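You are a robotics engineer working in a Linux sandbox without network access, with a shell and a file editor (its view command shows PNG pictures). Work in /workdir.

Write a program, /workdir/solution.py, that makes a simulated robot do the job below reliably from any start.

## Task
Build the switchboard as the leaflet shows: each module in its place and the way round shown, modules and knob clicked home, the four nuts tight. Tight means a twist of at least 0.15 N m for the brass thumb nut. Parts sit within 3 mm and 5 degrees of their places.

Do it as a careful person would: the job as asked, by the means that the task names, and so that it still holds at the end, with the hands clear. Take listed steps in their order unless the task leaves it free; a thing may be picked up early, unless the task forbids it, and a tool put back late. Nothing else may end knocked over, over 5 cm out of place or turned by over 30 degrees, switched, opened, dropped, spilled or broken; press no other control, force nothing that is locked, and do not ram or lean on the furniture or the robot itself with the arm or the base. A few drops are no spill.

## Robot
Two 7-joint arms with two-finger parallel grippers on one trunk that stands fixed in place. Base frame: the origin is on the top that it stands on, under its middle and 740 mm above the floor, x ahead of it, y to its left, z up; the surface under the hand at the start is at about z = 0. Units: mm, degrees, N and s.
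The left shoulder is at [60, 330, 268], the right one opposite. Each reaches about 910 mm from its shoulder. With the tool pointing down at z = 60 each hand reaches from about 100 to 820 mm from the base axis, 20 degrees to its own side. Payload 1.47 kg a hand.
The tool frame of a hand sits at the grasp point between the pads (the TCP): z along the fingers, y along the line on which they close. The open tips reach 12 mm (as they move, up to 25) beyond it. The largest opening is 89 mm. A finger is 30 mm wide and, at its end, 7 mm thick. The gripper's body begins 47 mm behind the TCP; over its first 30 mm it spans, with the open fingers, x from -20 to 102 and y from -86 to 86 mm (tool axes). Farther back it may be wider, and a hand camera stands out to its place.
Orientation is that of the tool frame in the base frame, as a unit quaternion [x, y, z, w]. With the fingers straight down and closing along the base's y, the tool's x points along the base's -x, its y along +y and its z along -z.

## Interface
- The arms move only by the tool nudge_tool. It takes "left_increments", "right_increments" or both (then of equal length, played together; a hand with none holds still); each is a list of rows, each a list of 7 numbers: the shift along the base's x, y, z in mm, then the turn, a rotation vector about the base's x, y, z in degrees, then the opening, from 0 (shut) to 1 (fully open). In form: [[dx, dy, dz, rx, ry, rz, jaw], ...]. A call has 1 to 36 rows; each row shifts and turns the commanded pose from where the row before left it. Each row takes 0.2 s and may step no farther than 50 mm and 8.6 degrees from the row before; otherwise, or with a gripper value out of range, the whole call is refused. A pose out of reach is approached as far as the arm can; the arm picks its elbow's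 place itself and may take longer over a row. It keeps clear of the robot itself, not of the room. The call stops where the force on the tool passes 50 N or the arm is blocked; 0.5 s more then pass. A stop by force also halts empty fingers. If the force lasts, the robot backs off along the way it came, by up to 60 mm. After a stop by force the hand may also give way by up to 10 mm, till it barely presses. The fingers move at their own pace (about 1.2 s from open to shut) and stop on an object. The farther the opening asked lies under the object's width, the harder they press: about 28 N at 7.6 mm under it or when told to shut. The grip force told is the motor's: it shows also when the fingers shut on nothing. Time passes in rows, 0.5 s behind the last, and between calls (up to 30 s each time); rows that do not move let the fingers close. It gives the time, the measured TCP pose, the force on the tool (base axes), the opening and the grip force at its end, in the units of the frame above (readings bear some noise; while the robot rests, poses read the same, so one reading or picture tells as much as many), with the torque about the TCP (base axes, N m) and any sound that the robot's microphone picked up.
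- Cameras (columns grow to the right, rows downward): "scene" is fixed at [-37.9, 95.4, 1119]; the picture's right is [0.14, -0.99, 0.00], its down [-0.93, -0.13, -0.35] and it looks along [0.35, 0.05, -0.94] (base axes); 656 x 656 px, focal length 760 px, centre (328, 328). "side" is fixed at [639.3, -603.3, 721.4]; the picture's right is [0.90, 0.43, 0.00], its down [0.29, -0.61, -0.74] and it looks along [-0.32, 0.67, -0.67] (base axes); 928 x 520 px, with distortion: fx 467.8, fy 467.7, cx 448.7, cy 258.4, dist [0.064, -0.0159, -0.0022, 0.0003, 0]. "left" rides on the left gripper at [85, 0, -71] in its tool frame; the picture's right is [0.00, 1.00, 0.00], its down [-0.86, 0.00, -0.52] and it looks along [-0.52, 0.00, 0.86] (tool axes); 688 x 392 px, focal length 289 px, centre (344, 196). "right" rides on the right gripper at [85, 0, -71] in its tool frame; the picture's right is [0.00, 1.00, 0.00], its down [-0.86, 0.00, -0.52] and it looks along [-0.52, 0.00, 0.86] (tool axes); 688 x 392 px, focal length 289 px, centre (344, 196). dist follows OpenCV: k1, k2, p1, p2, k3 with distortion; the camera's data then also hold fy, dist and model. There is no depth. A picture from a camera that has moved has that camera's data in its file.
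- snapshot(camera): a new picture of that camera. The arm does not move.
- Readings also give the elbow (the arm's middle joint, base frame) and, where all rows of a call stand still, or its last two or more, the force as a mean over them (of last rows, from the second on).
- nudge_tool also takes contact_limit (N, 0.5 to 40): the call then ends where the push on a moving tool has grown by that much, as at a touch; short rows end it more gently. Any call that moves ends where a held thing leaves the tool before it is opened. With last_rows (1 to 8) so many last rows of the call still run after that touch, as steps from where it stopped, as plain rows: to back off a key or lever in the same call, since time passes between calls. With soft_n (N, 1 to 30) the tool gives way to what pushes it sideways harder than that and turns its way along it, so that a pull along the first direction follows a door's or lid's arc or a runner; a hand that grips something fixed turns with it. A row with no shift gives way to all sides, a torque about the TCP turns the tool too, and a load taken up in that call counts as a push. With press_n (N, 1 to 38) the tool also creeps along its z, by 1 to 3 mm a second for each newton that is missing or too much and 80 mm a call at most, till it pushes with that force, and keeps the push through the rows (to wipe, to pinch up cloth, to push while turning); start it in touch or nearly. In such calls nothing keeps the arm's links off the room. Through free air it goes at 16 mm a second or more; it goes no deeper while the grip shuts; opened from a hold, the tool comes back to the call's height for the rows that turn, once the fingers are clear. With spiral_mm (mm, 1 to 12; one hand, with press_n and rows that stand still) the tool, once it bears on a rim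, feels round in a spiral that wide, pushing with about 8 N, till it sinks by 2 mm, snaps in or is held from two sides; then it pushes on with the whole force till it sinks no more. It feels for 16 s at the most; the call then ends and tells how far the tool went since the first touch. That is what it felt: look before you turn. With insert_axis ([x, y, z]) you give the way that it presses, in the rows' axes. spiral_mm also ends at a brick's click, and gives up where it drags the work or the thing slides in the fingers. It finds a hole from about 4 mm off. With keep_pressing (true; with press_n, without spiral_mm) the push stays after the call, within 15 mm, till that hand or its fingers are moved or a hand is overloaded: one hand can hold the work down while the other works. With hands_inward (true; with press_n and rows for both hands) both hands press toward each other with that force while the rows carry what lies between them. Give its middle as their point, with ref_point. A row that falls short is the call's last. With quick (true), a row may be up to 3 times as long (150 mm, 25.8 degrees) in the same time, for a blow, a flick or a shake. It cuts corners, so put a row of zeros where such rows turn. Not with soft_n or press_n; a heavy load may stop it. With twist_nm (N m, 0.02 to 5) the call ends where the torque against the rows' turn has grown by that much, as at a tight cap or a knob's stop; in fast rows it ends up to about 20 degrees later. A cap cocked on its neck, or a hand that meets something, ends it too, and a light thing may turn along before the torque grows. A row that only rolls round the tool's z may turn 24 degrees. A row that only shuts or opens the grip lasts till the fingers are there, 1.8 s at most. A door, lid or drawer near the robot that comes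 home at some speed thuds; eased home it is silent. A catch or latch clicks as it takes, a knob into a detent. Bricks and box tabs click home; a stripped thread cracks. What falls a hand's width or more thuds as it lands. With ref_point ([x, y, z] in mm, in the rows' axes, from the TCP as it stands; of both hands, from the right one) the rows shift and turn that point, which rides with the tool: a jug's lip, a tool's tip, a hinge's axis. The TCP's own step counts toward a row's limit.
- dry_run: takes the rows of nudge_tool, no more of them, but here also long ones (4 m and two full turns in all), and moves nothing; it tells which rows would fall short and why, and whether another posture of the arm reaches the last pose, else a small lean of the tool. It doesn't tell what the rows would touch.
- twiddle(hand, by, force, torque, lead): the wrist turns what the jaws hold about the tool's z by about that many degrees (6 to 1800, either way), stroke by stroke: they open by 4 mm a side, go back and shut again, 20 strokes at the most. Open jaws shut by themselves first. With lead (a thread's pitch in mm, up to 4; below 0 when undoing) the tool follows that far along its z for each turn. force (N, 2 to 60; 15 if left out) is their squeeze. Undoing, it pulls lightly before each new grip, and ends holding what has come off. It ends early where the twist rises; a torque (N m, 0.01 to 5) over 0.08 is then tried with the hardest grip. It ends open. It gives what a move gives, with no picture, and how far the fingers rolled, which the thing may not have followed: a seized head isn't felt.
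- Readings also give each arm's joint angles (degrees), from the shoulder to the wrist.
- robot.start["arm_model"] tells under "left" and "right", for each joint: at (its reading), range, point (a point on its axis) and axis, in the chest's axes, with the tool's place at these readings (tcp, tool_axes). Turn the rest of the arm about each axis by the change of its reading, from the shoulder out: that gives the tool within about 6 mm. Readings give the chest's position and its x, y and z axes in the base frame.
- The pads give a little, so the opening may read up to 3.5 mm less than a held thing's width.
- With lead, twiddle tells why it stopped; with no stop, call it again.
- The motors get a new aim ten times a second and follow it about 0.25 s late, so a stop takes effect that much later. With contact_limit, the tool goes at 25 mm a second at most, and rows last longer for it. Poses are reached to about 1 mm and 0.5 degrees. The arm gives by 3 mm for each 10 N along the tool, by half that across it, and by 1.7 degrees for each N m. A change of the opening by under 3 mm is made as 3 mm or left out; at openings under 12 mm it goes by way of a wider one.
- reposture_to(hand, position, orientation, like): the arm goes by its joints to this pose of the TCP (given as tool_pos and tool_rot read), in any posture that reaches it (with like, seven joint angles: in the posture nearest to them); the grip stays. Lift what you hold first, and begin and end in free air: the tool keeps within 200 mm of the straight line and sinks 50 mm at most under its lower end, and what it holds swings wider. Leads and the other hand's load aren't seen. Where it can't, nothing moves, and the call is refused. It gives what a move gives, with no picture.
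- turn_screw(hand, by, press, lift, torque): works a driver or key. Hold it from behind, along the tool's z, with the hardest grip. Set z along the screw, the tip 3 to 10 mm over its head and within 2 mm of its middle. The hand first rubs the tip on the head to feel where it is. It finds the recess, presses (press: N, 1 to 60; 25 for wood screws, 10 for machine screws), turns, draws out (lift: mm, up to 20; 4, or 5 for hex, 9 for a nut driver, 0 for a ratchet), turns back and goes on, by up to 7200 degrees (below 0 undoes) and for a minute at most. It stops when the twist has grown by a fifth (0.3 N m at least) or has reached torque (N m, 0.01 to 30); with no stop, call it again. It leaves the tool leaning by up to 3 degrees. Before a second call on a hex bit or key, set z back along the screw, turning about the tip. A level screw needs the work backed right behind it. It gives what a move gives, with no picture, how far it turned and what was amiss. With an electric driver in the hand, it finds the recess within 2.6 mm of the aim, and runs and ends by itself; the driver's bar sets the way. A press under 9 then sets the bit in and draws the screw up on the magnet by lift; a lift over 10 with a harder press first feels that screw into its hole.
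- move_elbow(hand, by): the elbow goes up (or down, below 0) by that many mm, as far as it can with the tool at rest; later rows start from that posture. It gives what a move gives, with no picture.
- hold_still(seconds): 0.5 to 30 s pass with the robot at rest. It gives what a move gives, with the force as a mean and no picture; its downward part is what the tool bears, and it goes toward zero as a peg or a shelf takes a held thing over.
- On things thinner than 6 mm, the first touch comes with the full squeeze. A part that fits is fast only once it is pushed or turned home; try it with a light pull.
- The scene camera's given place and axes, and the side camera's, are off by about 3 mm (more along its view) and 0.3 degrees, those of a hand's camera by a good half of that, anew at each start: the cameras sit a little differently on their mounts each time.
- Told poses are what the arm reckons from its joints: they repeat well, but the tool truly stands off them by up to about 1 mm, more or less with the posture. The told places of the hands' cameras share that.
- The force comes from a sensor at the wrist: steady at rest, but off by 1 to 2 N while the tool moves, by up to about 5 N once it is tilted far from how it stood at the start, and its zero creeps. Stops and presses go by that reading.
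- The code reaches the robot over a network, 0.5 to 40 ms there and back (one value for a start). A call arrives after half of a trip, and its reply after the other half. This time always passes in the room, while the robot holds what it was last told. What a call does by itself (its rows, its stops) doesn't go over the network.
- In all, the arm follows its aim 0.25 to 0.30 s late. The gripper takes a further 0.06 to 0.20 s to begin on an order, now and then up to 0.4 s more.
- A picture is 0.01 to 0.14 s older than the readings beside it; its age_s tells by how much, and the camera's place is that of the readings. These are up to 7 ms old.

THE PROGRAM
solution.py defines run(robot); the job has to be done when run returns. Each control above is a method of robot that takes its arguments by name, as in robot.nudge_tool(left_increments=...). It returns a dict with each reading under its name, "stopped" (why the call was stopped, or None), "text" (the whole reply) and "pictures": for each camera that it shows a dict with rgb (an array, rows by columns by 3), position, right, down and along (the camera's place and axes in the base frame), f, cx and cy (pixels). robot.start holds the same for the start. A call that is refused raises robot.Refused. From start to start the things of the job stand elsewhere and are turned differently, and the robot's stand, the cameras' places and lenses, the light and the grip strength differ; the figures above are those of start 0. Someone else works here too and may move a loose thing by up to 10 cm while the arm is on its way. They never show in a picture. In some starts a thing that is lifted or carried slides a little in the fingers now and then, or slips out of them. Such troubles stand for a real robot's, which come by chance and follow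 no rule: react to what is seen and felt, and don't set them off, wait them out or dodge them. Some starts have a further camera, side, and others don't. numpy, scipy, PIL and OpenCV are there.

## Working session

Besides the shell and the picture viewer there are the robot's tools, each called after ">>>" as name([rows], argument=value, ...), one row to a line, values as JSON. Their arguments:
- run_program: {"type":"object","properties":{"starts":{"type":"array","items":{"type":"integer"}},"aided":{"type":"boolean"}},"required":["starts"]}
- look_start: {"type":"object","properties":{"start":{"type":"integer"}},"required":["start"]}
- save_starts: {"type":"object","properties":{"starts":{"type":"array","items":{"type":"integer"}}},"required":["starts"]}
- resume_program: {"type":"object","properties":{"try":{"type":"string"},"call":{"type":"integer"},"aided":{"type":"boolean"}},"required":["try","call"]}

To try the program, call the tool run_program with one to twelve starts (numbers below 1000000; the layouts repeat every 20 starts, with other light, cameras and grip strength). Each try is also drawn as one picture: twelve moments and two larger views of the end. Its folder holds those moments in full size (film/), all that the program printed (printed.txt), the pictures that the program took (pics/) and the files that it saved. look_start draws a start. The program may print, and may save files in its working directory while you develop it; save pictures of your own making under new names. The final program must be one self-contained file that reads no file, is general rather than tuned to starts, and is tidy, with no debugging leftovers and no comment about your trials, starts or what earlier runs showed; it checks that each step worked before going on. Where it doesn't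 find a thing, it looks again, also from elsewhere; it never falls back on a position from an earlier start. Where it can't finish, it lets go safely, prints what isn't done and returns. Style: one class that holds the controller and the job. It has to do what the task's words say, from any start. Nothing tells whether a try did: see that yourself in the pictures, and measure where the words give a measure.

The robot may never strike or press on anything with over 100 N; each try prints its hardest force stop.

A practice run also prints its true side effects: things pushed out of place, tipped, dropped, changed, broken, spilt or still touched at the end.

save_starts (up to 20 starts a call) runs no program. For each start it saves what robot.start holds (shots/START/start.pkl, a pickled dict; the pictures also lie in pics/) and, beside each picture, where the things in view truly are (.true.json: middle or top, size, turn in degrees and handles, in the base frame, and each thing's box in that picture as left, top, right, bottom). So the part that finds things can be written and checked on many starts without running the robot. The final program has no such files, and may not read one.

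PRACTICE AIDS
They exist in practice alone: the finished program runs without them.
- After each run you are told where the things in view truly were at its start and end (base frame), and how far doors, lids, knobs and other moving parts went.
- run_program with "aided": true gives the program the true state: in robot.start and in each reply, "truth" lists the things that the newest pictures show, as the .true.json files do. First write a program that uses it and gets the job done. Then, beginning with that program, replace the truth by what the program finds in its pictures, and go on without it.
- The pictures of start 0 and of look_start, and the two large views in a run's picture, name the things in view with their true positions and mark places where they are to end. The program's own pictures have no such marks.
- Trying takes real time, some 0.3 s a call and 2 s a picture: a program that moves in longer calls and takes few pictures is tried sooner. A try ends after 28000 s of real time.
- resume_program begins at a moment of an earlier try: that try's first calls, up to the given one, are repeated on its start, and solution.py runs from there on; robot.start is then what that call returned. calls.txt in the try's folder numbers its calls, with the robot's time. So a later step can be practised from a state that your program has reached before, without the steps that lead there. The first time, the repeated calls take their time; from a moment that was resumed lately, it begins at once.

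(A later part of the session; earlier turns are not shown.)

>>> run_program(starts=[201,210,212,213,214,215,216,217,218,219,222,227])

```text
start 201: the program ran to its end; ended at 2137 s after 905 calls; force stops 0; side effects: none; picture: runs/036_start201/film.png
truly, at the start (base frame, mm): wooden back box middle [263.0, 217.0, 33.0], turned -6.0 degrees; module grid middle [246.0, 484.0, 17.0], turned -101.0 degrees; cover plate middle [281.0, -107.0, 17.0], turned -76.0 degrees; rocker switch module middle [450.0, 287.0, 11.0], turned -73.0 degrees; five-pin socket module middle [486.0, 429.0, 14.0], turned -134.0 degrees; trip breaker module middle [501.0, 559.0, 11.0], turned 57.0 degrees; rocker switch module middle [420.0, 688.0, 11.0], turned 115.0 degrees; five-pin socket module middle [314.0, 750.0, 14.0], turned 133.0 degrees; rocker switch module middle [421.0, 599.0, 11.0], turned 159.0 degrees; rocker switch module middle [488.0, 214.0, 11.0], turned 169.0 degrees; fan regulator module middle [500.0, 21.0, 19.0], turned -71.0 degrees; pilot lamp module middle [497.0, 133.0, 11.0], turned 8.0 degrees; rocker switch module middle [547.0, -157.0, 11.0], turned -104.0 degrees; charging socket module middle [450.0, -202.0, 14.0], turned 164.0 degrees; rocker switch module middle [581.0, -16.0, 11.0], turned 42.0 degrees; regulator knob middle [473.0, 347.0, 8.0], turned 117.0 degrees
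truly, at the end (base frame, mm): wooden back box middle [344.0, 191.0, 33.0], turned 38.0 degrees; module grid middle [344.0, 190.0, 43.0], turned 38.0 degrees; cover plate middle [344.0, 191.0, 48.0], turned -142.0 degrees; rocker switch module middle [295.0, 198.0, 44.0], turned 38.0 degrees; five-pin socket module middle [332.0, 133.0, 42.0], turned 38.0 degrees; trip breaker module middle [259.0, 170.0, 46.0], turned 38.0 degrees; rocker switch module middle [383.0, 268.0, 44.0], turned 39.0 degrees; five-pin socket module middle [402.0, 189.0, 42.0], turned 38.0 degrees; rocker switch module middle [365.0, 254.0, 44.0], turned 39.0 degrees; rocker switch module middle [428.0, 210.0, 44.0], turned 38.0 degrees; fan regulator module middle [321.0, 219.0, 47.0], turned 38.0 degrees; pilot lamp module middle [277.0, 184.0, 44.0], turned -141.0 degrees; rocker switch module middle [305.0, 112.0, 44.0], turned 38.0 degrees; charging socket module middle [367.0, 161.0, 42.0], turned -142.0 degrees; rocker switch module middle [347.0, 240.0, 44.0], turned 38.0 degrees; regulator knob middle [321.0, 219.0, 64.0], turned 76.0 degrees
Trying again: the nut slipped out of the fingers.
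The switchboard is built.

start 210: the program ran to its end; ended at 2014 s after 868 calls; force stops 0; side effects: none; picture: runs/036_start210/film.png
truly, at the start (base frame, mm): wooden back box middle [195.0, 115.0, 33.0], turned -109.0 degrees; module grid middle [311.0, 405.0, 17.0], turned -87.0 degrees; cover plate middle [266.0, -220.0, 17.0], turned -112.0 degrees; rocker switch module middle [459.0, 276.0, 11.0], turned 77.0 degrees; five-pin socket module middle [456.0, 378.0, 14.0], turned -54.0 degrees; trip breaker module middle [357.0, 78.0, 11.0], turned -100.0 degrees; rocker switch module middle [514.0, 114.0, 11.0], turned 129.0 degrees; five-pin socket module middle [386.0, 621.0, 14.0], turned -124.0 degrees; rocker switch module middle [639.0, 453.0, 11.0], turned -147.0 degrees; rocker switch module middle [510.0, 33.0, 11.0], turned 98.0 degrees; fan regulator module middle [441.0, -358.0, 19.0], turned 33.0 degrees; pilot lamp module middle [426.0, 40.0, 11.0], turned 137.0 degrees; rocker switch module middle [471.0, -145.0, 11.0], turned 34.0 degrees; charging socket module middle [600.0, -148.0, 14.0], turned 163.0 degrees; rocker switch module middle [528.0, -278.0, 11.0], turned 33.0 degrees; regulator knob middle [370.0, 182.0, 8.0], turned -86.0 degrees
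truly, at the end (base frame, mm): wooden back box middle [272.0, 88.0, 33.0], turned -111.0 degrees; module grid middle [272.0, 88.0, 43.0], turned 69.0 degrees; cover plate middle [272.0, 88.0, 48.0], turned -111.0 degrees; rocker switch module middle [250.0, 133.0, 44.0], turned 69.0 degrees; five-pin socket module middle [290.0, 33.0, 42.0], turned 69.0 degrees; trip breaker module middle [209.0, 28.0, 46.0], turned 69.0 degrees; rocker switch module middle [335.0, 148.0, 44.0], turned 69.0 degrees; five-pin socket module middle [323.0, 117.0, 42.0], turned 69.0 degrees; rocker switch module middle [278.0, 2.0, 44.0], turned 68.0 degrees; rocker switch module middle [225.0, 70.0, 44.0], turned 69.0 degrees; fan regulator module middle [237.0, 102.0, 47.0], turned 69.0 degrees; pilot lamp module middle [217.0, 49.0, 44.0], turned -111.0 degrees; rocker switch module middle [258.0, 154.0, 44.0], turned 69.0 degrees; charging socket module middle [306.0, 75.0, 42.0], turned 69.0 degrees; rocker switch module middle [266.0, 175.0, 44.0], turned 69.0 degrees; regulator knob middle [237.0, 102.0, 64.0], turned -175.0 degrees
Trying again: the fingers didn't close on the charger.
Trying again: the charger wasn't seen where it lay.
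Trying again: the fan lies otherwise than it seemed.
Trying again: the fan slipped out of the fingers.
Trying again: the rocker slipped out of the fingers.
The switchboard is built.

start 212: the program ran to its end; ended at 1943 s after 880 calls; force stops 0; side effects: none; picture: runs/036_start212/film.png
truly, at the start (base frame, mm): wooden back box middle [222.0, 176.0, 33.0], turned 8.0 degrees; module grid middle [245.0, 541.0, 17.0], turned -98.0 degrees; cover plate middle [239.0, -125.0, 17.0], turned -69.0 degrees; rocker switch module middle [421.0, 283.0, 11.0], turned 174.0 degrees; five-pin socket module middle [512.0, 333.0, 14.0], turned -15.0 degrees; trip breaker module middle [479.0, 684.0, 11.0], turned 154.0 degrees; rocker switch module middle [401.0, 677.0, 11.0], turned -89.0 degrees; five-pin socket module middle [298.0, 728.0, 14.0], turned 147.0 degrees; rocker switch module middle [504.0, 493.0, 11.0], turned 20.0 degrees; rocker switch module middle [374.0, 351.0, 11.0], turned -68.0 degrees; fan regulator module middle [448.0, -306.0, 19.0], turned 137.0 degrees; pilot lamp module middle [575.0, -96.0, 11.0], turned 107.0 degrees; rocker switch module middle [420.0, -15.0, 11.0], turned -171.0 degrees; charging socket module middle [451.0, 63.0, 14.0], turned -85.0 degrees; rocker switch module middle [462.0, -88.0, 11.0], turned 142.0 degrees; regulator knob middle [523.0, 399.0, 8.0], turned 8.0 degrees
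truly, at the end (base frame, mm): wooden back box middle [281.0, 176.0, 33.0], turned 53.0 degrees; module grid middle [281.0, 177.0, 43.0], turned -127.0 degrees; cover plate middle [281.0, 176.0, 48.0], turned 53.0 degrees; rocker switch module middle [331.0, 182.0, 44.0], turned -127.0 degrees; five-pin socket module middle [225.0, 163.0, 42.0], turned -127.0 degrees; trip breaker module middle [358.0, 218.0, 46.0], turned -127.0 degrees; rocker switch module middle [299.0, 262.0, 44.0], turned -127.0 degrees; five-pin socket module middle [278.0, 235.0, 42.0], turned -127.0 degrees; rocker switch module middle [205.0, 136.0, 44.0], turned -127.0 degrees; rocker switch module middle [277.0, 110.0, 44.0], turned -127.0 degrees; fan regulator module middle [311.0, 155.0, 47.0], turned 53.0 degrees; pilot lamp module middle [345.0, 200.0, 44.0], turned -126.0 degrees; rocker switch module middle [291.0, 128.0, 44.0], turned -126.0 degrees; charging socket module middle [251.0, 199.0, 42.0], turned 53.0 degrees; rocker switch module middle [264.0, 92.0, 44.0], turned -127.0 degrees; regulator knob middle [311.0, 155.0, 64.0], turned 34.0 degrees
Trying again: the fingers met something at the rocker.
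Trying again: the rocker wasn't seen where it lay.
Trying again: the nut slipped out of the fingers.
Trying again: the nut wasn't seen where it lay.
Trying again: the nut lies otherwise than it seemed.
Trying again: the nut wasn't seen where it lay.
Trying again: the nut wasn't seen where it lay.
The switchboard is built.

start 213: the program ran to its end; ended at 1704 s after 824 calls; force stops 0; side effects: none; picture: runs/036_start213/film.png
truly, at the start (base frame, mm): wooden back box middle [267.0, 240.0, 33.0], turned -90.0 degrees; module grid middle [214.0, 530.0, 17.0], turned -67.0 degrees; cover plate middle [267.0, -60.0, 17.0], turned -75.0 degrees; rocker switch module middle [513.0, 297.0, 16.0], turned -77.0 degrees; five-pin socket module middle [416.0, 248.0, 14.0], turned -61.0 degrees; trip breaker module middle [444.0, 667.0, 11.0], turned 42.0 degrees; rocker switch module middle [566.0, 515.0, 11.0], turned 161.0 degrees; five-pin socket module middle [497.0, 751.0, 14.0], turned -161.0 degrees; rocker switch module middle [475.0, 588.0, 11.0], turned -63.0 degrees; rocker switch module middle [440.0, 71.0, 11.0], turned -169.0 degrees; fan regulator module middle [503.0, 108.0, 19.0], turned -89.0 degrees; pilot lamp module middle [472.0, -8.0, 11.0], turned -108.0 degrees; rocker switch module middle [498.0, -109.0, 11.0], turned -56.0 degrees; charging socket module middle [616.0, -104.0, 14.0], turned -1.0 degrees; rocker switch module middle [472.0, -234.0, 11.0], turned -29.0 degrees; regulator knob middle [465.0, 348.0, 8.0], turned 177.0 degrees
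truly, at the end (base frame, mm): wooden back box middle [310.0, 242.0, 33.0], turned -107.0 degrees; module grid middle [310.0, 242.0, 43.0], turned -107.0 degrees; cover plate middle [310.0, 242.0, 48.0], turned -107.0 degrees; rocker switch module middle [356.0, 264.0, 44.0], turned -107.0 degrees; five-pin socket module middle [288.0, 296.0, 42.0], turned -107.0 degrees; trip breaker module middle [369.0, 307.0, 46.0], turned -107.0 degrees; rocker switch module middle [252.0, 177.0, 44.0], turned -107.0 degrees; five-pin socket module middle [262.0, 210.0, 42.0], turned -107.0 degrees; rocker switch module middle [298.0, 328.0, 44.0], turned -107.0 degrees; rocker switch module middle [336.0, 199.0, 44.0], turned -107.0 degrees; fan regulator module middle [346.0, 232.0, 47.0], turned 73.0 degrees; pilot lamp module middle [362.0, 285.0, 44.0], turned -107.0 degrees; rocker switch module middle [330.0, 178.0, 44.0], turned -107.0 degrees; charging socket module middle [275.0, 253.0, 42.0], turned 73.0 degrees; rocker switch module middle [323.0, 156.0, 44.0], turned -107.0 degrees; regulator knob middle [346.0, 232.0, 64.0], turned -104.0 degrees
The switchboard is built.

start 214: the program ran to its end; ended at 1764 s after 876 calls; force stops 0; side effects: none; picture: runs/036_start214/film.png
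truly, at the start (base frame, mm): wooden back box middle [265.0, 233.0, 33.0], turned -80.0 degrees; module grid middle [295.0, 515.0, 17.0], turned -89.0 degrees; cover plate middle [277.0, -109.0, 17.0], turned -120.0 degrees; rocker switch module middle [425.0, 574.0, 11.0], turned 141.0 degrees; five-pin socket module middle [421.0, 292.0, 14.0], turned -66.0 degrees; trip breaker module middle [353.0, 745.0, 11.0], turned -23.0 degrees; rocker switch module middle [506.0, 469.0, 11.0], turned -55.0 degrees; five-pin socket module middle [483.0, 673.0, 14.0], turned 2.0 degrees; rocker switch module middle [282.0, 704.0, 11.0], turned -45.0 degrees; rocker switch module middle [492.0, 257.0, 11.0], turned 114.0 degrees; fan regulator module middle [470.0, 49.0, 19.0], turned -147.0 degrees; pilot lamp module middle [520.0, -69.0, 11.0], turned -51.0 degrees; rocker switch module middle [503.0, 130.0, 11.0], turned -119.0 degrees; charging socket module middle [476.0, -138.0, 14.0], turned 2.0 degrees; rocker switch module middle [568.0, -206.0, 11.0], turned -108.0 degrees; regulator knob middle [442.0, 129.0, 8.0], turned 127.0 degrees
truly, at the end (base frame, mm): wooden back box middle [315.0, 229.0, 33.0], turned -109.0 degrees; module grid middle [315.0, 230.0, 43.0], turned -109.0 degrees; cover plate middle [316.0, 229.0, 48.0], turned -109.0 degrees; rocker switch module middle [332.0, 164.0, 44.0], turned -109.0 degrees; five-pin socket module middle [295.0, 285.0, 42.0], turned -109.0 degrees; trip breaker module middle [376.0, 292.0, 46.0], turned -110.0 degrees; rocker switch module middle [339.0, 186.0, 44.0], turned -109.0 degrees; five-pin socket module middle [266.0, 200.0, 42.0], turned -109.0 degrees; rocker switch module middle [255.0, 168.0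, 44.0], turned -109.0 degrees; rocker switch module middle [361.0, 249.0, 44.0], turned -109.0 degrees; fan regulator module middle [350.0, 218.0, 47.0], turned -109.0 degrees; pilot lamp module middle [369.0, 271.0, 44.0], turned -110.0 degrees; rocker switch module middle [307.0, 316.0, 44.0], turned -109.0 degrees; charging socket module middle [280.0, 242.0, 42.0], turned -109.0 degrees; rocker switch module middle [324.0, 143.0, 44.0], turned -109.0 degrees; regulator knob middle [350.0, 218.0, 64.0], turned -179.0 degrees
The switchboard is built.

start 215: the program ran to its end; ended at 2114 s after 991 calls; force stops 0; side effects: none; picture: runs/036_start215/film.png
truly, at the start (base frame, mm): wooden back box middle [218.0, 157.0, 33.0], turned -1.0 degrees; module grid middle [247.0, 531.0, 17.0], turned -79.0 degrees; cover plate middle [247.0, -122.0, 17.0], turned -102.0 degrees; rocker switch module middle [494.0, 399.0, 11.0], turned 76.0 degrees; five-pin socket module middle [407.0, 521.0, 14.0], turned -52.0 degrees; trip breaker module middle [438.0, 746.0, 11.0], turned 131.0 degrees; rocker switch module middle [530.0, 486.0, 11.0], turned -137.0 degrees; five-pin socket module middle [339.0, 311.0, 14.0], turned -47.0 degrees; rocker switch module middle [562.0, 555.0, 16.0], turned -88.0 degrees; rocker switch module middle [486.0, 135.0, 11.0], turned 4.0 degrees; fan regulator module middle [510.0, 33.0, 19.0], turned -11.0 degrees; pilot lamp module middle [430.0, -187.0, 11.0], turned -94.0 degrees; rocker switch module middle [576.0, -48.0, 11.0], turned 161.0 degrees; charging socket module middle [533.0, -186.0, 14.0], turned -20.0 degrees; rocker switch module middle [354.0, -301.0, 11.0], turned 100.0 degrees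; regulator knob middle [471.0, 207.0, 8.0], turned -74.0 degrees
truly, at the end (base frame, mm): wooden back box middle [323.0, 140.0, 33.0], turned -37.0 degrees; module grid middle [323.0, 139.0, 43.0], turned -37.0 degrees; cover plate middle [323.0, 139.0, 48.0], turned 143.0 degrees; rocker switch module middle [390.0, 135.0, 44.0], turned -37.0 degrees; five-pin socket module middle [337.0, 82.0, 42.0], turned -37.0 degrees; trip breaker module middle [282.0, 216.0, 46.0], turned -37.0 degrees; rocker switch module middle [408.0, 122.0, 44.0], turned -37.0 degrees; five-pin socket module middle [265.0, 136.0, 42.0], turned -37.0 degrees; rocker switch module middle [372.0, 148.0, 44.0], turned -37.0 degrees; rocker switch module middle [318.0, 189.0, 44.0], turned -37.0 degrees; fan regulator module middle [345.0, 168.0, 47.0], turned 143.0 degrees; pilot lamp module middle [300.0, 202.0, 44.0], turned 143.0 degrees; rocker switch module middle [364.0, 62.0, 44.0], turned -37.0 degrees; charging socket module middle [301.0, 109.0, 42.0], turned 143.0 degrees; rocker switch module middle [238.0, 156.0, 44.0], turned -37.0 degrees; regulator knob middle [345.0, 168.0, 64.0], turned -87.0 degrees
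Trying again: the nut slipped out of the fingers.
Trying again: the charger slipped out of the fingers.
Trying again: the fingers didn't close on the lamp.
Trying again: the lamp wasn't seen where it lay.
The switchboard is built.

start 216: the program ran to its end; ended at 1901 s after 842 calls; force stops 1, the hardest at 50 N; side effects: none; picture: runs/036_start216/film.png
truly, at the start (base frame, mm): wooden back box middle [278.0, 188.0, 33.0], turned -95.0 degrees; module grid middle [212.0, 532.0, 17.0], turned -81.0 degrees; cover plate middle [235.0, -115.0, 17.0], turned -114.0 degrees; rocker switch module middle [510.0, 190.0, 11.0], turned -37.0 degrees; five-pin socket module middle [575.0, 643.0, 14.0], turned 120.0 degrees; trip breaker module middle [292.0, 358.0, 11.0], turned 108.0 degrees; rocker switch module middle [449.0, 276.0, 11.0], turned 65.0 degrees; five-pin socket module middle [459.0, 432.0, 14.0], turned -109.0 degrees; rocker switch module middle [390.0, 695.0, 11.0], turned -57.0 degrees; rocker switch module middle [416.0, 196.0, 11.0], turned -149.0 degrees; fan regulator module middle [518.0, 1.0, 19.0], turned 62.0 degrees; pilot lamp module middle [425.0, -86.0, 11.0], turned 154.0 degrees; rocker switch module middle [505.0, -73.0, 11.0], turned -15.0 degrees; charging socket module middle [451.0, -236.0, 14.0], turned 119.0 degrees; rocker switch module middle [647.0, -96.0, 11.0], turned 20.0 degrees; regulator knob middle [429.0, 369.0, 8.0], turned -71.0 degrees
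truly, at the end (base frame, mm): wooden back box middle [284.0, 169.0, 33.0], turned -122.0 degrees; module grid middle [285.0, 169.0, 43.0], turned 58.0 degrees; cover plate middle [285.0, 169.0, 48.0], turned -122.0 degrees; rocker switch module middle [296.0, 256.0, 44.0], turned 58.0 degrees; five-pin socket module middle [340.0, 187.0, 42.0], turned 58.0 degrees; trip breaker module middle [211.0, 123.0, 46.0], turned 58.0 degrees; rocker switch module middle [358.0, 216.0, 44.0], turned 57.0 degrees; five-pin socket module middle [292.0, 112.0, 42.0], turned 57.0 degrees; rocker switch module middle [274.0, 83.0, 44.0], turned 58.0 degrees; rocker switch module middle [235.0, 161.0, 44.0], turned 57.0 degrees; fan regulator module middle [254.0, 189.0, 47.0], turned 58.0 degrees; pilot lamp module middle [223.0, 142.0, 44.0], turned 58.0 degrees; rocker switch module middle [284.0, 237.0, 44.0], turned 58.0 degrees; charging socket module middle [316.0, 150.0, 42.0], turned -122.0 degrees; rocker switch module middle [271.0, 218.0, 44.0], turned 57.0 degrees; regulator knob middle [254.0, 189.0, 64.0], turned -110.0 degrees
The switchboard is built.

start 217: the program ran to its end; ended at 1963 s after 829 calls; force stops 0; side effects: none; picture: runs/036_start217/film.png
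truly, at the start (base frame, mm): wooden back box middle [252.0, 211.0, 33.0], turned -92.0 degrees; module grid middle [250.0, 533.0, 17.0], turned -119.0 degrees; cover plate middle [266.0, -114.0, 17.0], turned -98.0 degrees; rocker switch module middle [451.0, 322.0, 11.0], turned -8.0 degrees; five-pin socket module middle [435.0, 410.0, 14.0], turned 0.0 degrees; trip breaker module middle [619.0, 525.0, 11.0], turned -45.0 degrees; rocker switch module middle [538.0, 591.0, 11.0], turned 166.0 degrees; five-pin socket module middle [444.0, 509.0, 14.0], turned 68.0 degrees; rocker switch module middle [483.0, 619.0, 11.0], turned 11.0 degrees; rocker switch module middle [555.0, -17.0, 11.0], turned 3.0 degrees; fan regulator module middle [472.0, 48.0, 19.0], turned -9.0 degrees; pilot lamp module middle [457.0, -41.0, 16.0], turned -100.0 degrees; rocker switch module middle [566.0, -162.0, 11.0], turned -10.0 degrees; charging socket module middle [568.0, -278.0, 14.0], turned 57.0 degrees; rocker switch module middle [482.0, -234.0, 11.0], turned 136.0 degrees; regulator knob middle [527.0, 164.0, 8.0], turned 45.0 degrees
truly, at the end (base frame, mm): wooden back box middle [287.0, 198.0, 33.0], turned -121.0 degrees; module grid middle [287.0, 198.0, 43.0], turned 59.0 degrees; cover plate middle [287.0, 199.0, 48.0], turned 59.0 degrees; rocker switch module middle [359.0, 247.0, 44.0], turned 59.0 degrees; five-pin socket module middle [296.0, 141.0, 42.0], turned 59.0 degrees; trip breaker module middle [215.0, 149.0, 46.0], turned 59.0 degrees; rocker switch module middle [295.0, 285.0, 44.0], turned 59.0 degrees; five-pin socket module middle [342.0, 218.0, 42.0], turned 59.0 degrees; rocker switch module middle [278.0, 112.0, 44.0], turned 59.0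 degrees; rocker switch module middle [272.0, 246.0, 44.0], turned 59.0 degrees; fan regulator module middle [255.0, 217.0, 47.0], turned 59.0 degrees; pilot lamp module middle [226.0, 169.0, 44.0], turned 59.0 degrees; rocker switch module middle [283.0, 266.0, 44.0], turned 59.0 degrees; charging socket module middle [319.0, 179.0, 42.0], turned 59.0 degrees; rocker switch module middle [238.0, 188.0, 44.0], turned 59.0 degrees; regulator knob middle [255.0, 217.0, 64.0], turned -86.0 degrees
The switchboard is built.

start 218: the program ran to its end; ended at 1856 s after 845 calls; force stops 0; side effects: none; picture: runs/036_start218/film.png
truly, at the start (base frame, mm): wooden back box middle [238.0, 245.0, 33.0], turned -89.0 degrees; module grid middle [238.0, 538.0, 17.0], turned -98.0 degrees; cover plate middle [278.0, -126.0, 17.0], turned -100.0 degrees; rocker switch module middle [484.0, 126.0, 11.0], turned 127.0 degrees; five-pin socket module middle [466.0, 470.0, 14.0], turned -136.0 degrees; trip breaker module middle [565.0, 461.0, 11.0], turned -86.0 degrees; rocker switch module middle [478.0, 725.0, 11.0], turned 40.0 degrees; five-pin socket module middle [415.0, 612.0, 14.0], turned 67.0 degrees; rocker switch module middle [389.0, 710.0, 11.0], turned -42.0 degrees; rocker switch module middle [423.0, -44.0, 11.0], turned -3.0 degrees; fan regulator module middle [433.0, 297.0, 19.0], turned 31.0 degrees; pilot lamp module middle [460.0, -279.0, 11.0], turned -60.0 degrees; rocker switch module middle [486.0, -17.0, 11.0], turned 90.0 degrees; charging socket module middle [460.0, -186.0, 14.0], turned -28.0 degrees; rocker switch module middle [574.0, -125.0, 11.0], turned 34.0 degrees; regulator knob middle [364.0, 258.0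, 8.0], turned -5.0 degrees
truly, at the end (base frame, mm): wooden back box middle [277.0, 174.0, 33.0], turned -126.0 degrees; module grid middle [277.0, 175.0, 43.0], turned -126.0 degrees; cover plate middle [277.0, 174.0, 48.0], turned 54.0 degrees; rocker switch module middle [275.0, 107.0, 44.0], turned -125.0 degrees; five-pin socket module middle [273.0, 233.0, 42.0], turned -126.0 degrees; trip breaker module middle [353.0, 217.0, 46.0], turned -126.0 degrees; rocker switch module middle [201.0, 132.0, 44.0], turned -126.0 degrees; five-pin socket module middle [221.0, 160.0, 42.0], turned -126.0 degrees; rocker switch module middle [293.0, 260.0, 44.0], turned -126.0 degrees; rocker switch module middle [261.0, 89.0, 44.0], turned -126.0 degrees; fan regulator module middle [307.0, 153.0, 47.0], turned -126.0 degrees; pilot lamp module middle [340.0, 199.0, 44.0], turned 54.0 degrees; rocker switch module middle [288.0, 125.0, 44.0], turned -126.0 degrees; charging socket module middle [247.0, 196.0, 42.0], turned -126.0 degrees; rocker switch module middle [327.0, 180.0, 44.0], turned -125.0 degrees; regulator knob middle [307.0, 153.0, 64.0], turned 42.0 degrees
The switchboard is built.

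start 219: the program ran to its end; ended at 1796 s after 846 calls; force stops 0; side effects: none; picture: runs/036_start219/film.png
truly, at the start (base frame, mm): wooden back box middle [196.0, -130.0, 33.0], turned -180.0 degrees; module grid middle [254.0, 246.0, 17.0], turned -83.0 degrees; cover plate middle [212.0, -389.0, 17.0], turned -88.0 degrees; rocker switch module middle [374.0, -161.0, 11.0], turned -45.0 degrees; five-pin socket module middle [499.0, 95.0, 14.0], turned 22.0 degrees; trip breaker module middle [394.0, 274.0, 11.0], turned 166.0 degrees; rocker switch module middle [454.0, 255.0, 11.0], turned 175.0 degrees; five-pin socket module middle [450.0, 403.0, 14.0], turned 146.0 degrees; rocker switch module middle [576.0, 172.0, 11.0], turned -36.0 degrees; rocker switch module middle [441.0, -387.0, 11.0], turned 13.0 degrees; fan regulator module middle [345.0, -283.0, 19.0], turned 179.0 degrees; pilot lamp module middle [353.0, -573.0, 11.0], turned 56.0 degrees; rocker switch module middle [627.0, -413.0, 11.0], turned -75.0 degrees; charging socket module middle [360.0, -441.0, 14.0], turned 69.0 degrees; rocker switch module middle [582.0, -512.0, 11.0], turned 41.0 degrees; regulator knob middle [448.0, -34.0, 8.0], turned -100.0 degrees
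truly, at the end (base frame, mm): wooden back box middle [274.0, -103.0, 33.0], turned 153.0 degrees; module grid middle [274.0, -103.0, 43.0], turned -27.0 degrees; cover plate middle [273.0, -103.0, 48.0], turned 153.0 degrees; rocker switch module middle [261.0, -55.0, 44.0], turned -27.0 degrees; five-pin socket module middle [217.0, -115.0, 42.0], turned -27.0 degrees; trip breaker module middle [221.0, -34.0, 46.0], turned -27.0 degrees; rocker switch module middle [340.0, -97.0, 44.0], turned -28.0 degrees; five-pin socket module middle [297.0, -157.0, 42.0], turned -27.0 degrees; rocker switch module middle [321.0, -86.0, 44.0], turned -27.0 degrees; rocker switch module middle [327.0, -172.0, 44.0], turned -27.0 degrees; fan regulator module middle [291.0, -70.0, 47.0], turned -27.0 degrees; pilot lamp module middle [241.0, -45.0, 44.0], turned -28.0 degrees; rocker switch module middle [187.0, -100.0, 44.0], turned -28.0 degrees; charging socket module middle [257.0, -136.0, 42.0], turned 153.0 degrees; rocker switch module middle [361.0, -106.0, 44.0], turned -27.0 degrees; regulator knob middle [291.0, -70.0, 64.0], turned -89.0 degrees
The switchboard is built.

start 222: the program ran to its end; ended at 1818 s after 845 calls; force stops 0; side effects: none; picture: runs/036_start222/film.png
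truly, at the start (base frame, mm): wooden back box middle [254.0, 228.0, 33.0], turned -108.0 degrees; module grid middle [282.0, 523.0, 17.0], turned -90.0 degrees; cover plate middle [184.0, -112.0, 17.0], turned -91.0 degrees; rocker switch module middle [430.0, 437.0, 11.0], turned -47.0 degrees; five-pin socket module middle [517.0, 422.0, 14.0], turned 20.0 degrees; trip breaker module middle [457.0, 639.0, 11.0], turned 103.0 degrees; rocker switch module middle [422.0, 506.0, 11.0], turned 93.0 degrees; five-pin socket module middle [497.0, 716.0, 14.0], turned 135.0 degrees; rocker switch module middle [536.0, 567.0, 11.0], turned 87.0 degrees; rocker switch module middle [489.0, -16.0, 11.0], turned 125.0 degrees; fan regulator module middle [434.0, 256.0, 19.0], turned -97.0 degrees; pilot lamp module middle [606.0, -81.0, 11.0], turned -71.0 degrees; rocker switch module middle [506.0, 149.0, 11.0], turned -150.0 degrees; charging socket module middle [471.0, -146.0, 14.0], turned 156.0 degrees; rocker switch module middle [383.0, -298.0, 11.0], turned 22.0 degrees; regulator knob middle [415.0, 324.0, 8.0], turned 142.0 degrees
truly, at the end (base frame, mm): wooden back box middle [286.0, 182.0, 33.0], turned -126.0 degrees; module grid middle [287.0, 182.0, 43.0], turned -126.0 degrees; cover plate middle [287.0, 182.0, 48.0], turned -126.0 degrees; rocker switch module middle [298.0, 133.0, 44.0], turned -125.0 degrees; five-pin socket module middle [283.0, 240.0, 42.0], turned -126.0 degrees; trip breaker module middle [363.0, 224.0, 46.0], turned -126.0 degrees; rocker switch module middle [285.0, 115.0, 44.0], turned -125.0 degrees; five-pin socket module middle [231.0, 167.0, 42.0], turned -126.0 degrees; rocker switch module middle [303.0, 268.0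, 44.0], turned -126.0 degrees; rocker switch module middle [337.0, 188.0, 44.0], turned -126.0 degrees; fan regulator module middle [317.0, 161.0, 47.0], turned -126.0 degrees; pilot lamp module middle [350.0, 206.0, 44.0], turned -126.0 degrees; rocker switch module middle [211.0, 139.0, 44.0], turned -126.0 degrees; charging socket module middle [257.0, 204.0, 42.0], turned -126.0 degrees; rocker switch module middle [272.0, 96.0, 44.0], turned -126.0 degrees; regulator knob middle [317.0, 161.0, 64.0], turned -135.0 degrees
Trying again: the socket slipped out of the fingers.
Trying again: the rocker slipped out of the fingers.
The switchboard is built.

start 227: the program ran to its end; ended at 2010 s after 886 calls; force stops 1, the hardest at 352 N; side effects: none; picture: runs/036_start227/film.png
truly, at the start (base frame, mm): wooden back box middle [208.0, 112.0, 33.0], turned 60.0 degrees; module grid middle [249.0, 432.0, 17.0], turned -75.0 degrees; cover plate middle [273.0, -208.0, 17.0], turned -80.0 degrees; rocker switch module middle [447.0, 293.0, 11.0], turned 44.0 degrees; five-pin socket module middle [577.0, 447.0, 14.0], turned -98.0 degrees; trip breaker module middle [562.0, 551.0, 11.0], turned 63.0 degrees; rocker switch module middle [522.0, 296.0, 11.0], turned -6.0 degrees; five-pin socket module middle [411.0, 444.0, 14.0], turned 15.0 degrees; rocker switch module middle [450.0, 370.0, 11.0], turned -177.0 degrees; rocker switch module middle [416.0, 45.0, 11.0], turned -120.0 degrees; fan regulator module middle [443.0, -254.0, 19.0], turned -24.0 degrees; pilot lamp module middle [539.0, -208.0, 11.0], turned -42.0 degrees; rocker switch module middle [428.0, -177.0, 11.0], turned 61.0 degrees; charging socket module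 middle [464.0, -77.0, 14.0], turned -52.0 degrees; rocker switch module middle [534.0, -285.0, 11.0], turned 163.0 degrees; regulator knob middle [377.0, 212.0, 8.0], turned -97.0 degrees
truly, at the end (base frame, mm): wooden back box middle [295.0, 97.0, 33.0], turned 46.0 degrees; module grid middle [296.0, 97.0, 43.0], turned 46.0 degrees; cover plate middle [295.0, 97.0, 48.0], turned -134.0 degrees; rocker switch module middle [267.0, 15.0, 44.0], turned 46.0 degrees; five-pin socket module middle [354.0, 104.0, 42.0], turned 46.0 degrees; trip breaker module middle [215.0, 66.0, 46.0], turned 46.0 degrees; rocker switch module middle [324.0, 180.0, 44.0], turned 46.0 degrees; five-pin socket module middle [291.0, 39.0, 42.0], turned 46.0 degrees; rocker switch module middle [293.0, 147.0, 44.0], turned 46.0 degrees; rocker switch module middle [377.0, 128.0, 44.0], turned 46.0 degrees; fan regulator module middle [269.0, 123.0, 47.0], turned -134.0 degrees; pilot lamp module middle [230.0, 83.0, 44.0], turned 46.0 degrees; rocker switch module middle [246.0, 99.0, 44.0], turned 46.0 degrees; charging socket module middle [322.0, 72.0, 42.0], turned 46.0 degrees; rocker switch module middle [308.0, 164.0, 44.0], turned 46.0 degrees; regulator knob middle [269.0, 123.0, 64.0], turned 164.0 degrees
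The switchboard is built.
```

```bash
cd /workdir; cmp solution.py /tmp/solution_036.py && echo same; ls runs/036_start227 runs/036_start227/film; head -c 1200 runs/036_start227/calls.txt; echo; grep -n "352\|limit at" runs/036_start227/calls.txt | cut -c1-400; ls --time-style=+%H:%M -l runs/036_start*/printed.txt runs/036_start*/calls.txt | awk '{print $6}' | sort | uniq -c
```

```text
same
runs/036_start227:
calls.txt
film
film.png
pics
printed.txt
solution.py

runs/036_start227/film:
00_0s.png
01_51s.png
02_121s.png
03_199s.png
04_310s.png
05_476s.png
06_657s.png
07_856s.png
08_1057s.png
09_1317s.png
10_1638s.png
11_2010s.png
1 3.9 s reposture_to
2 8.8 s reposture_to
3 8.8 s snapshot
4 10.2 s reposture_to
5 10.3 s snapshot
6 12.7 s reposture_to
7 12.7 s snapshot
8 14.2 s reposture_to
9 14.2 s snapshot
10 16.8 s reposture_to
11 19.3 s reposture_to
12 19.3 s snapshot
13 20.9 s reposture_to
14 21.0 s snapshot
15 23.7 s reposture_to
16 23.7 s snapshot
17 25.9 s reposture_to
18 25.9 s snapshot
19 32.5 s reposture_to
20 32.6 s snapshot
21 35.6 s reposture_to
22 35.6 s snapshot
23 38.7 s reposture_to
24 38.7 s snapshot
25 42.2 s reposture_to
26 45.1 s reposture_to
27 45.2 s snapshot
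28 48.2 s reposture_to
29 48.2 s snapshot
30 51.3 s reposture_to
31 51.3 s snapshot
32 78.5 s reposture_to
33 80.1 s nudge_tool
34 83.9 s reposture_to
35 83.9 s snapshot
36 87.7 s nudge_tool
37 89.8 s nudge_tool
38 91.2 s nudge_tool
39 92.5 s nudge_tool
40 93.8 s reposture_to
41 93.8 s snapshot
42 95.4 s nudge_tool
43 97.9 s nudge_tool
44 100.1 s nudge_tool
45 100.8 s nudge_tool
46 102.0 s nudge_tool
47 103.4 s nudge_tool
48 105.3 s nudge_tool
49 107.9 s reposture_to
50 108.0 s snapshot
51 109.4 s nudge_tool
52 111.6 s nudge_tool
53 112.7 s nudge_tool
54 114.1 s nudge_tool
55 117.0 s reposture_to
56 117.0 s snapshot
57 118.2 s nudg
352:352 538.7 s nudge_tool
745:745 1352.8 s nudge_tool
     12 00:00
      2 09:54
      2 09:56
      3 09:57
      2 10:00
      2 10:03
      1 10:04
```

View /workdir/runs/036_start212/film.png

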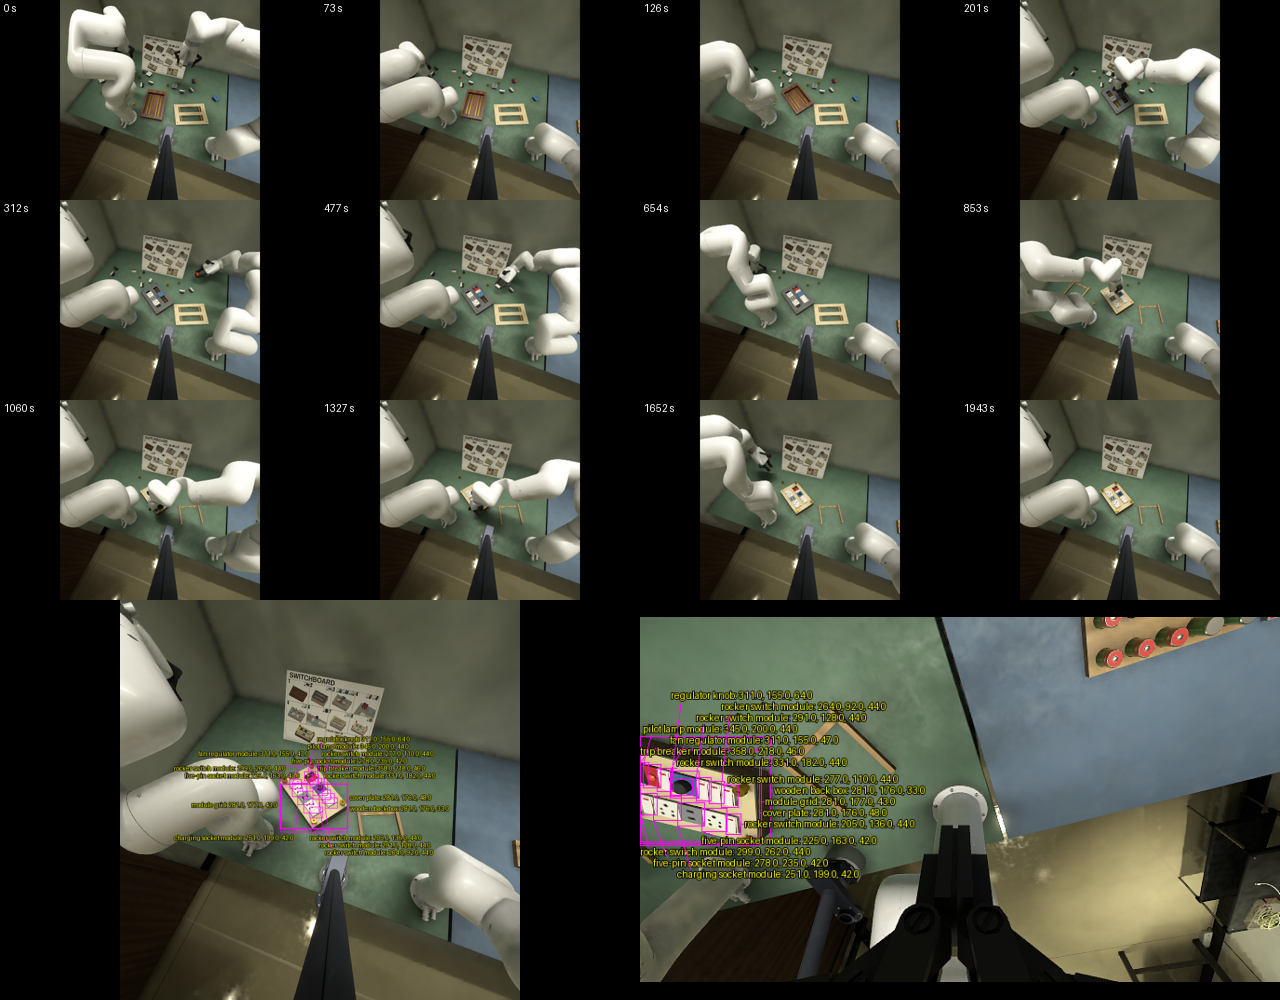

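```bash
cd /workdir; cmp solution.py /tmp/solution_036.py && echo same; ls runs | grep 036; ls runs/036_start212 runs/036_start212/film; ls runs/036_start212/pics | tail -12; cat runs/036_start212/printed.txt | tail -20
```

```text
same
036_start201
036_start210
036_start212
036_start213
036_start214
036_start215
036_start216
036_start217
036_start218
036_start219
036_start222
036_start227
runs/036_start212:
calls.txt
film
film.png
pics
printed.txt
solution.py

runs/036_start212/film:
00_0s.png
01_73s.png
02_126s.png
03_201s.png
04_312s.png
05_477s.png
06_654s.png
07_853s.png
08_1060s.png
09_1327s.png
10_1652s.png
11_1943s.png
866_left.json
866_left.png
874_left.json
874_left.png
882_left.json
882_left.png
893_right.json
893_right.png
900_right.json
900_right.png
903_right.json
903_right.png
Trying again: the fingers met something at the rocker.
Trying again: the rocker wasn't seen where it lay.
Trying again: the nut slipped out of the fingers.
Trying again: the nut wasn't seen where it lay.
Trying again: the nut lies otherwise than it seemed.
Trying again: the nut wasn't seen where it lay.
Trying again: the nut wasn't seen where it lay.
The switchboard is built.
```

```bash
cd /workdir; python3 -c "
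from PIL import Image
import glob
for f in sorted(glob.glob('runs/036_start*/film/11_*.png')):
    print(f, Image.open(f).size)
print(Image.open('runs/036_start212/film.png').size)
"; tail -25 runs/036_start212/calls.txt | cut -c1-220
```

```text
runs/036_start201/film/11_2137s.png (640, 400)
runs/036_start210/film/11_2014s.png (640, 400)
runs/036_start212/film/11_1943s.png (640, 400)
runs/036_start213/film/11_1704s.png (640, 400)
runs/036_start214/film/11_1764s.png (640, 400)
runs/036_start215/film/11_2114s.png (640, 400)
runs/036_start216/film/11_1901s.png (640, 400)
runs/036_start217/film/11_1963s.png (640, 400)
runs/036_start218/film/11_1856s.png (640, 400)
runs/036_start219/film/11_1796s.png (640, 400)
runs/036_start222/film/11_1818s.png (640, 400)
runs/036_start227/film/11_2010s.png (640, 400)
(1280, 1000)
852 1833.4 s nudge_tool
853 1841.5 s twiddle
854 1843.6 s nudge_tool
855 1852.2 s twiddle
856 1854.2 s nudge_tool
857 1862.6 s twiddle
858 1865.4 s nudge_tool
859 1874.6 s twiddle
860 1876.5 s nudge_tool
861 1885.0 s twiddle
862 1886.9 s nudge_tool
863 1895.4 s twiddle
864 1897.3 s nudge_tool
865 1905.8 s twiddle
866 1907.7 s nudge_tool
867 1916.2 s twiddle
868 1918.3 s nudge_tool
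869 1932.7 s twiddle
870 1934.0 s nudge_tool
871 1934.9 s nudge_tool
872 1936.2 s nudge_tool
873 1937.2 s nudge_tool
874 1939.0 s nudge_tool
875 1940.0 s nudge_tool
876 1943.1 s reposture_to
```

View /workdir/runs/036_start212/film/11_1943s.png

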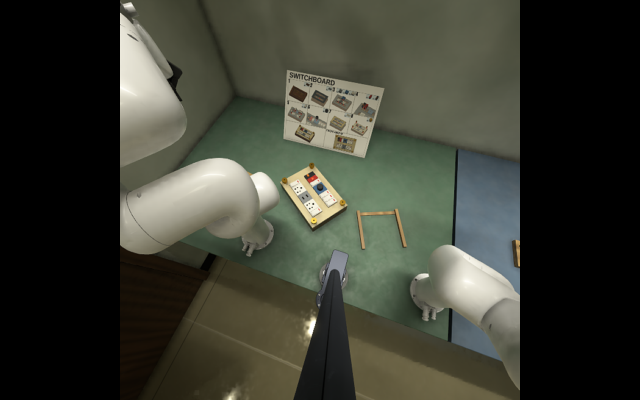

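```bash
cd /workdir; mkdir -p pics; python3 - <<'E'
from PIL import Image, ImageDraw
import glob
fs=sorted(glob.glob('runs/036_start*/film/11_*.png'))
for part in range(2):
    W=Image.new('RGB',(3*600,2*540))
    for i,f in enumerate(fs[part*6:part*6+6]):
        im=Image.open(f).convert('RGB').crop((230,115,430,295)).resize((600,540),Image.LANCZOS)
        ImageDraw.Draw(im).text((6,6),f.split('/')[1],fill=(255,255,0))
        W.paste(im,((i%3)*600,(i//3)*540))
    W.save(f'pics/end{part}.png')
E
```

```text
(no output)
```

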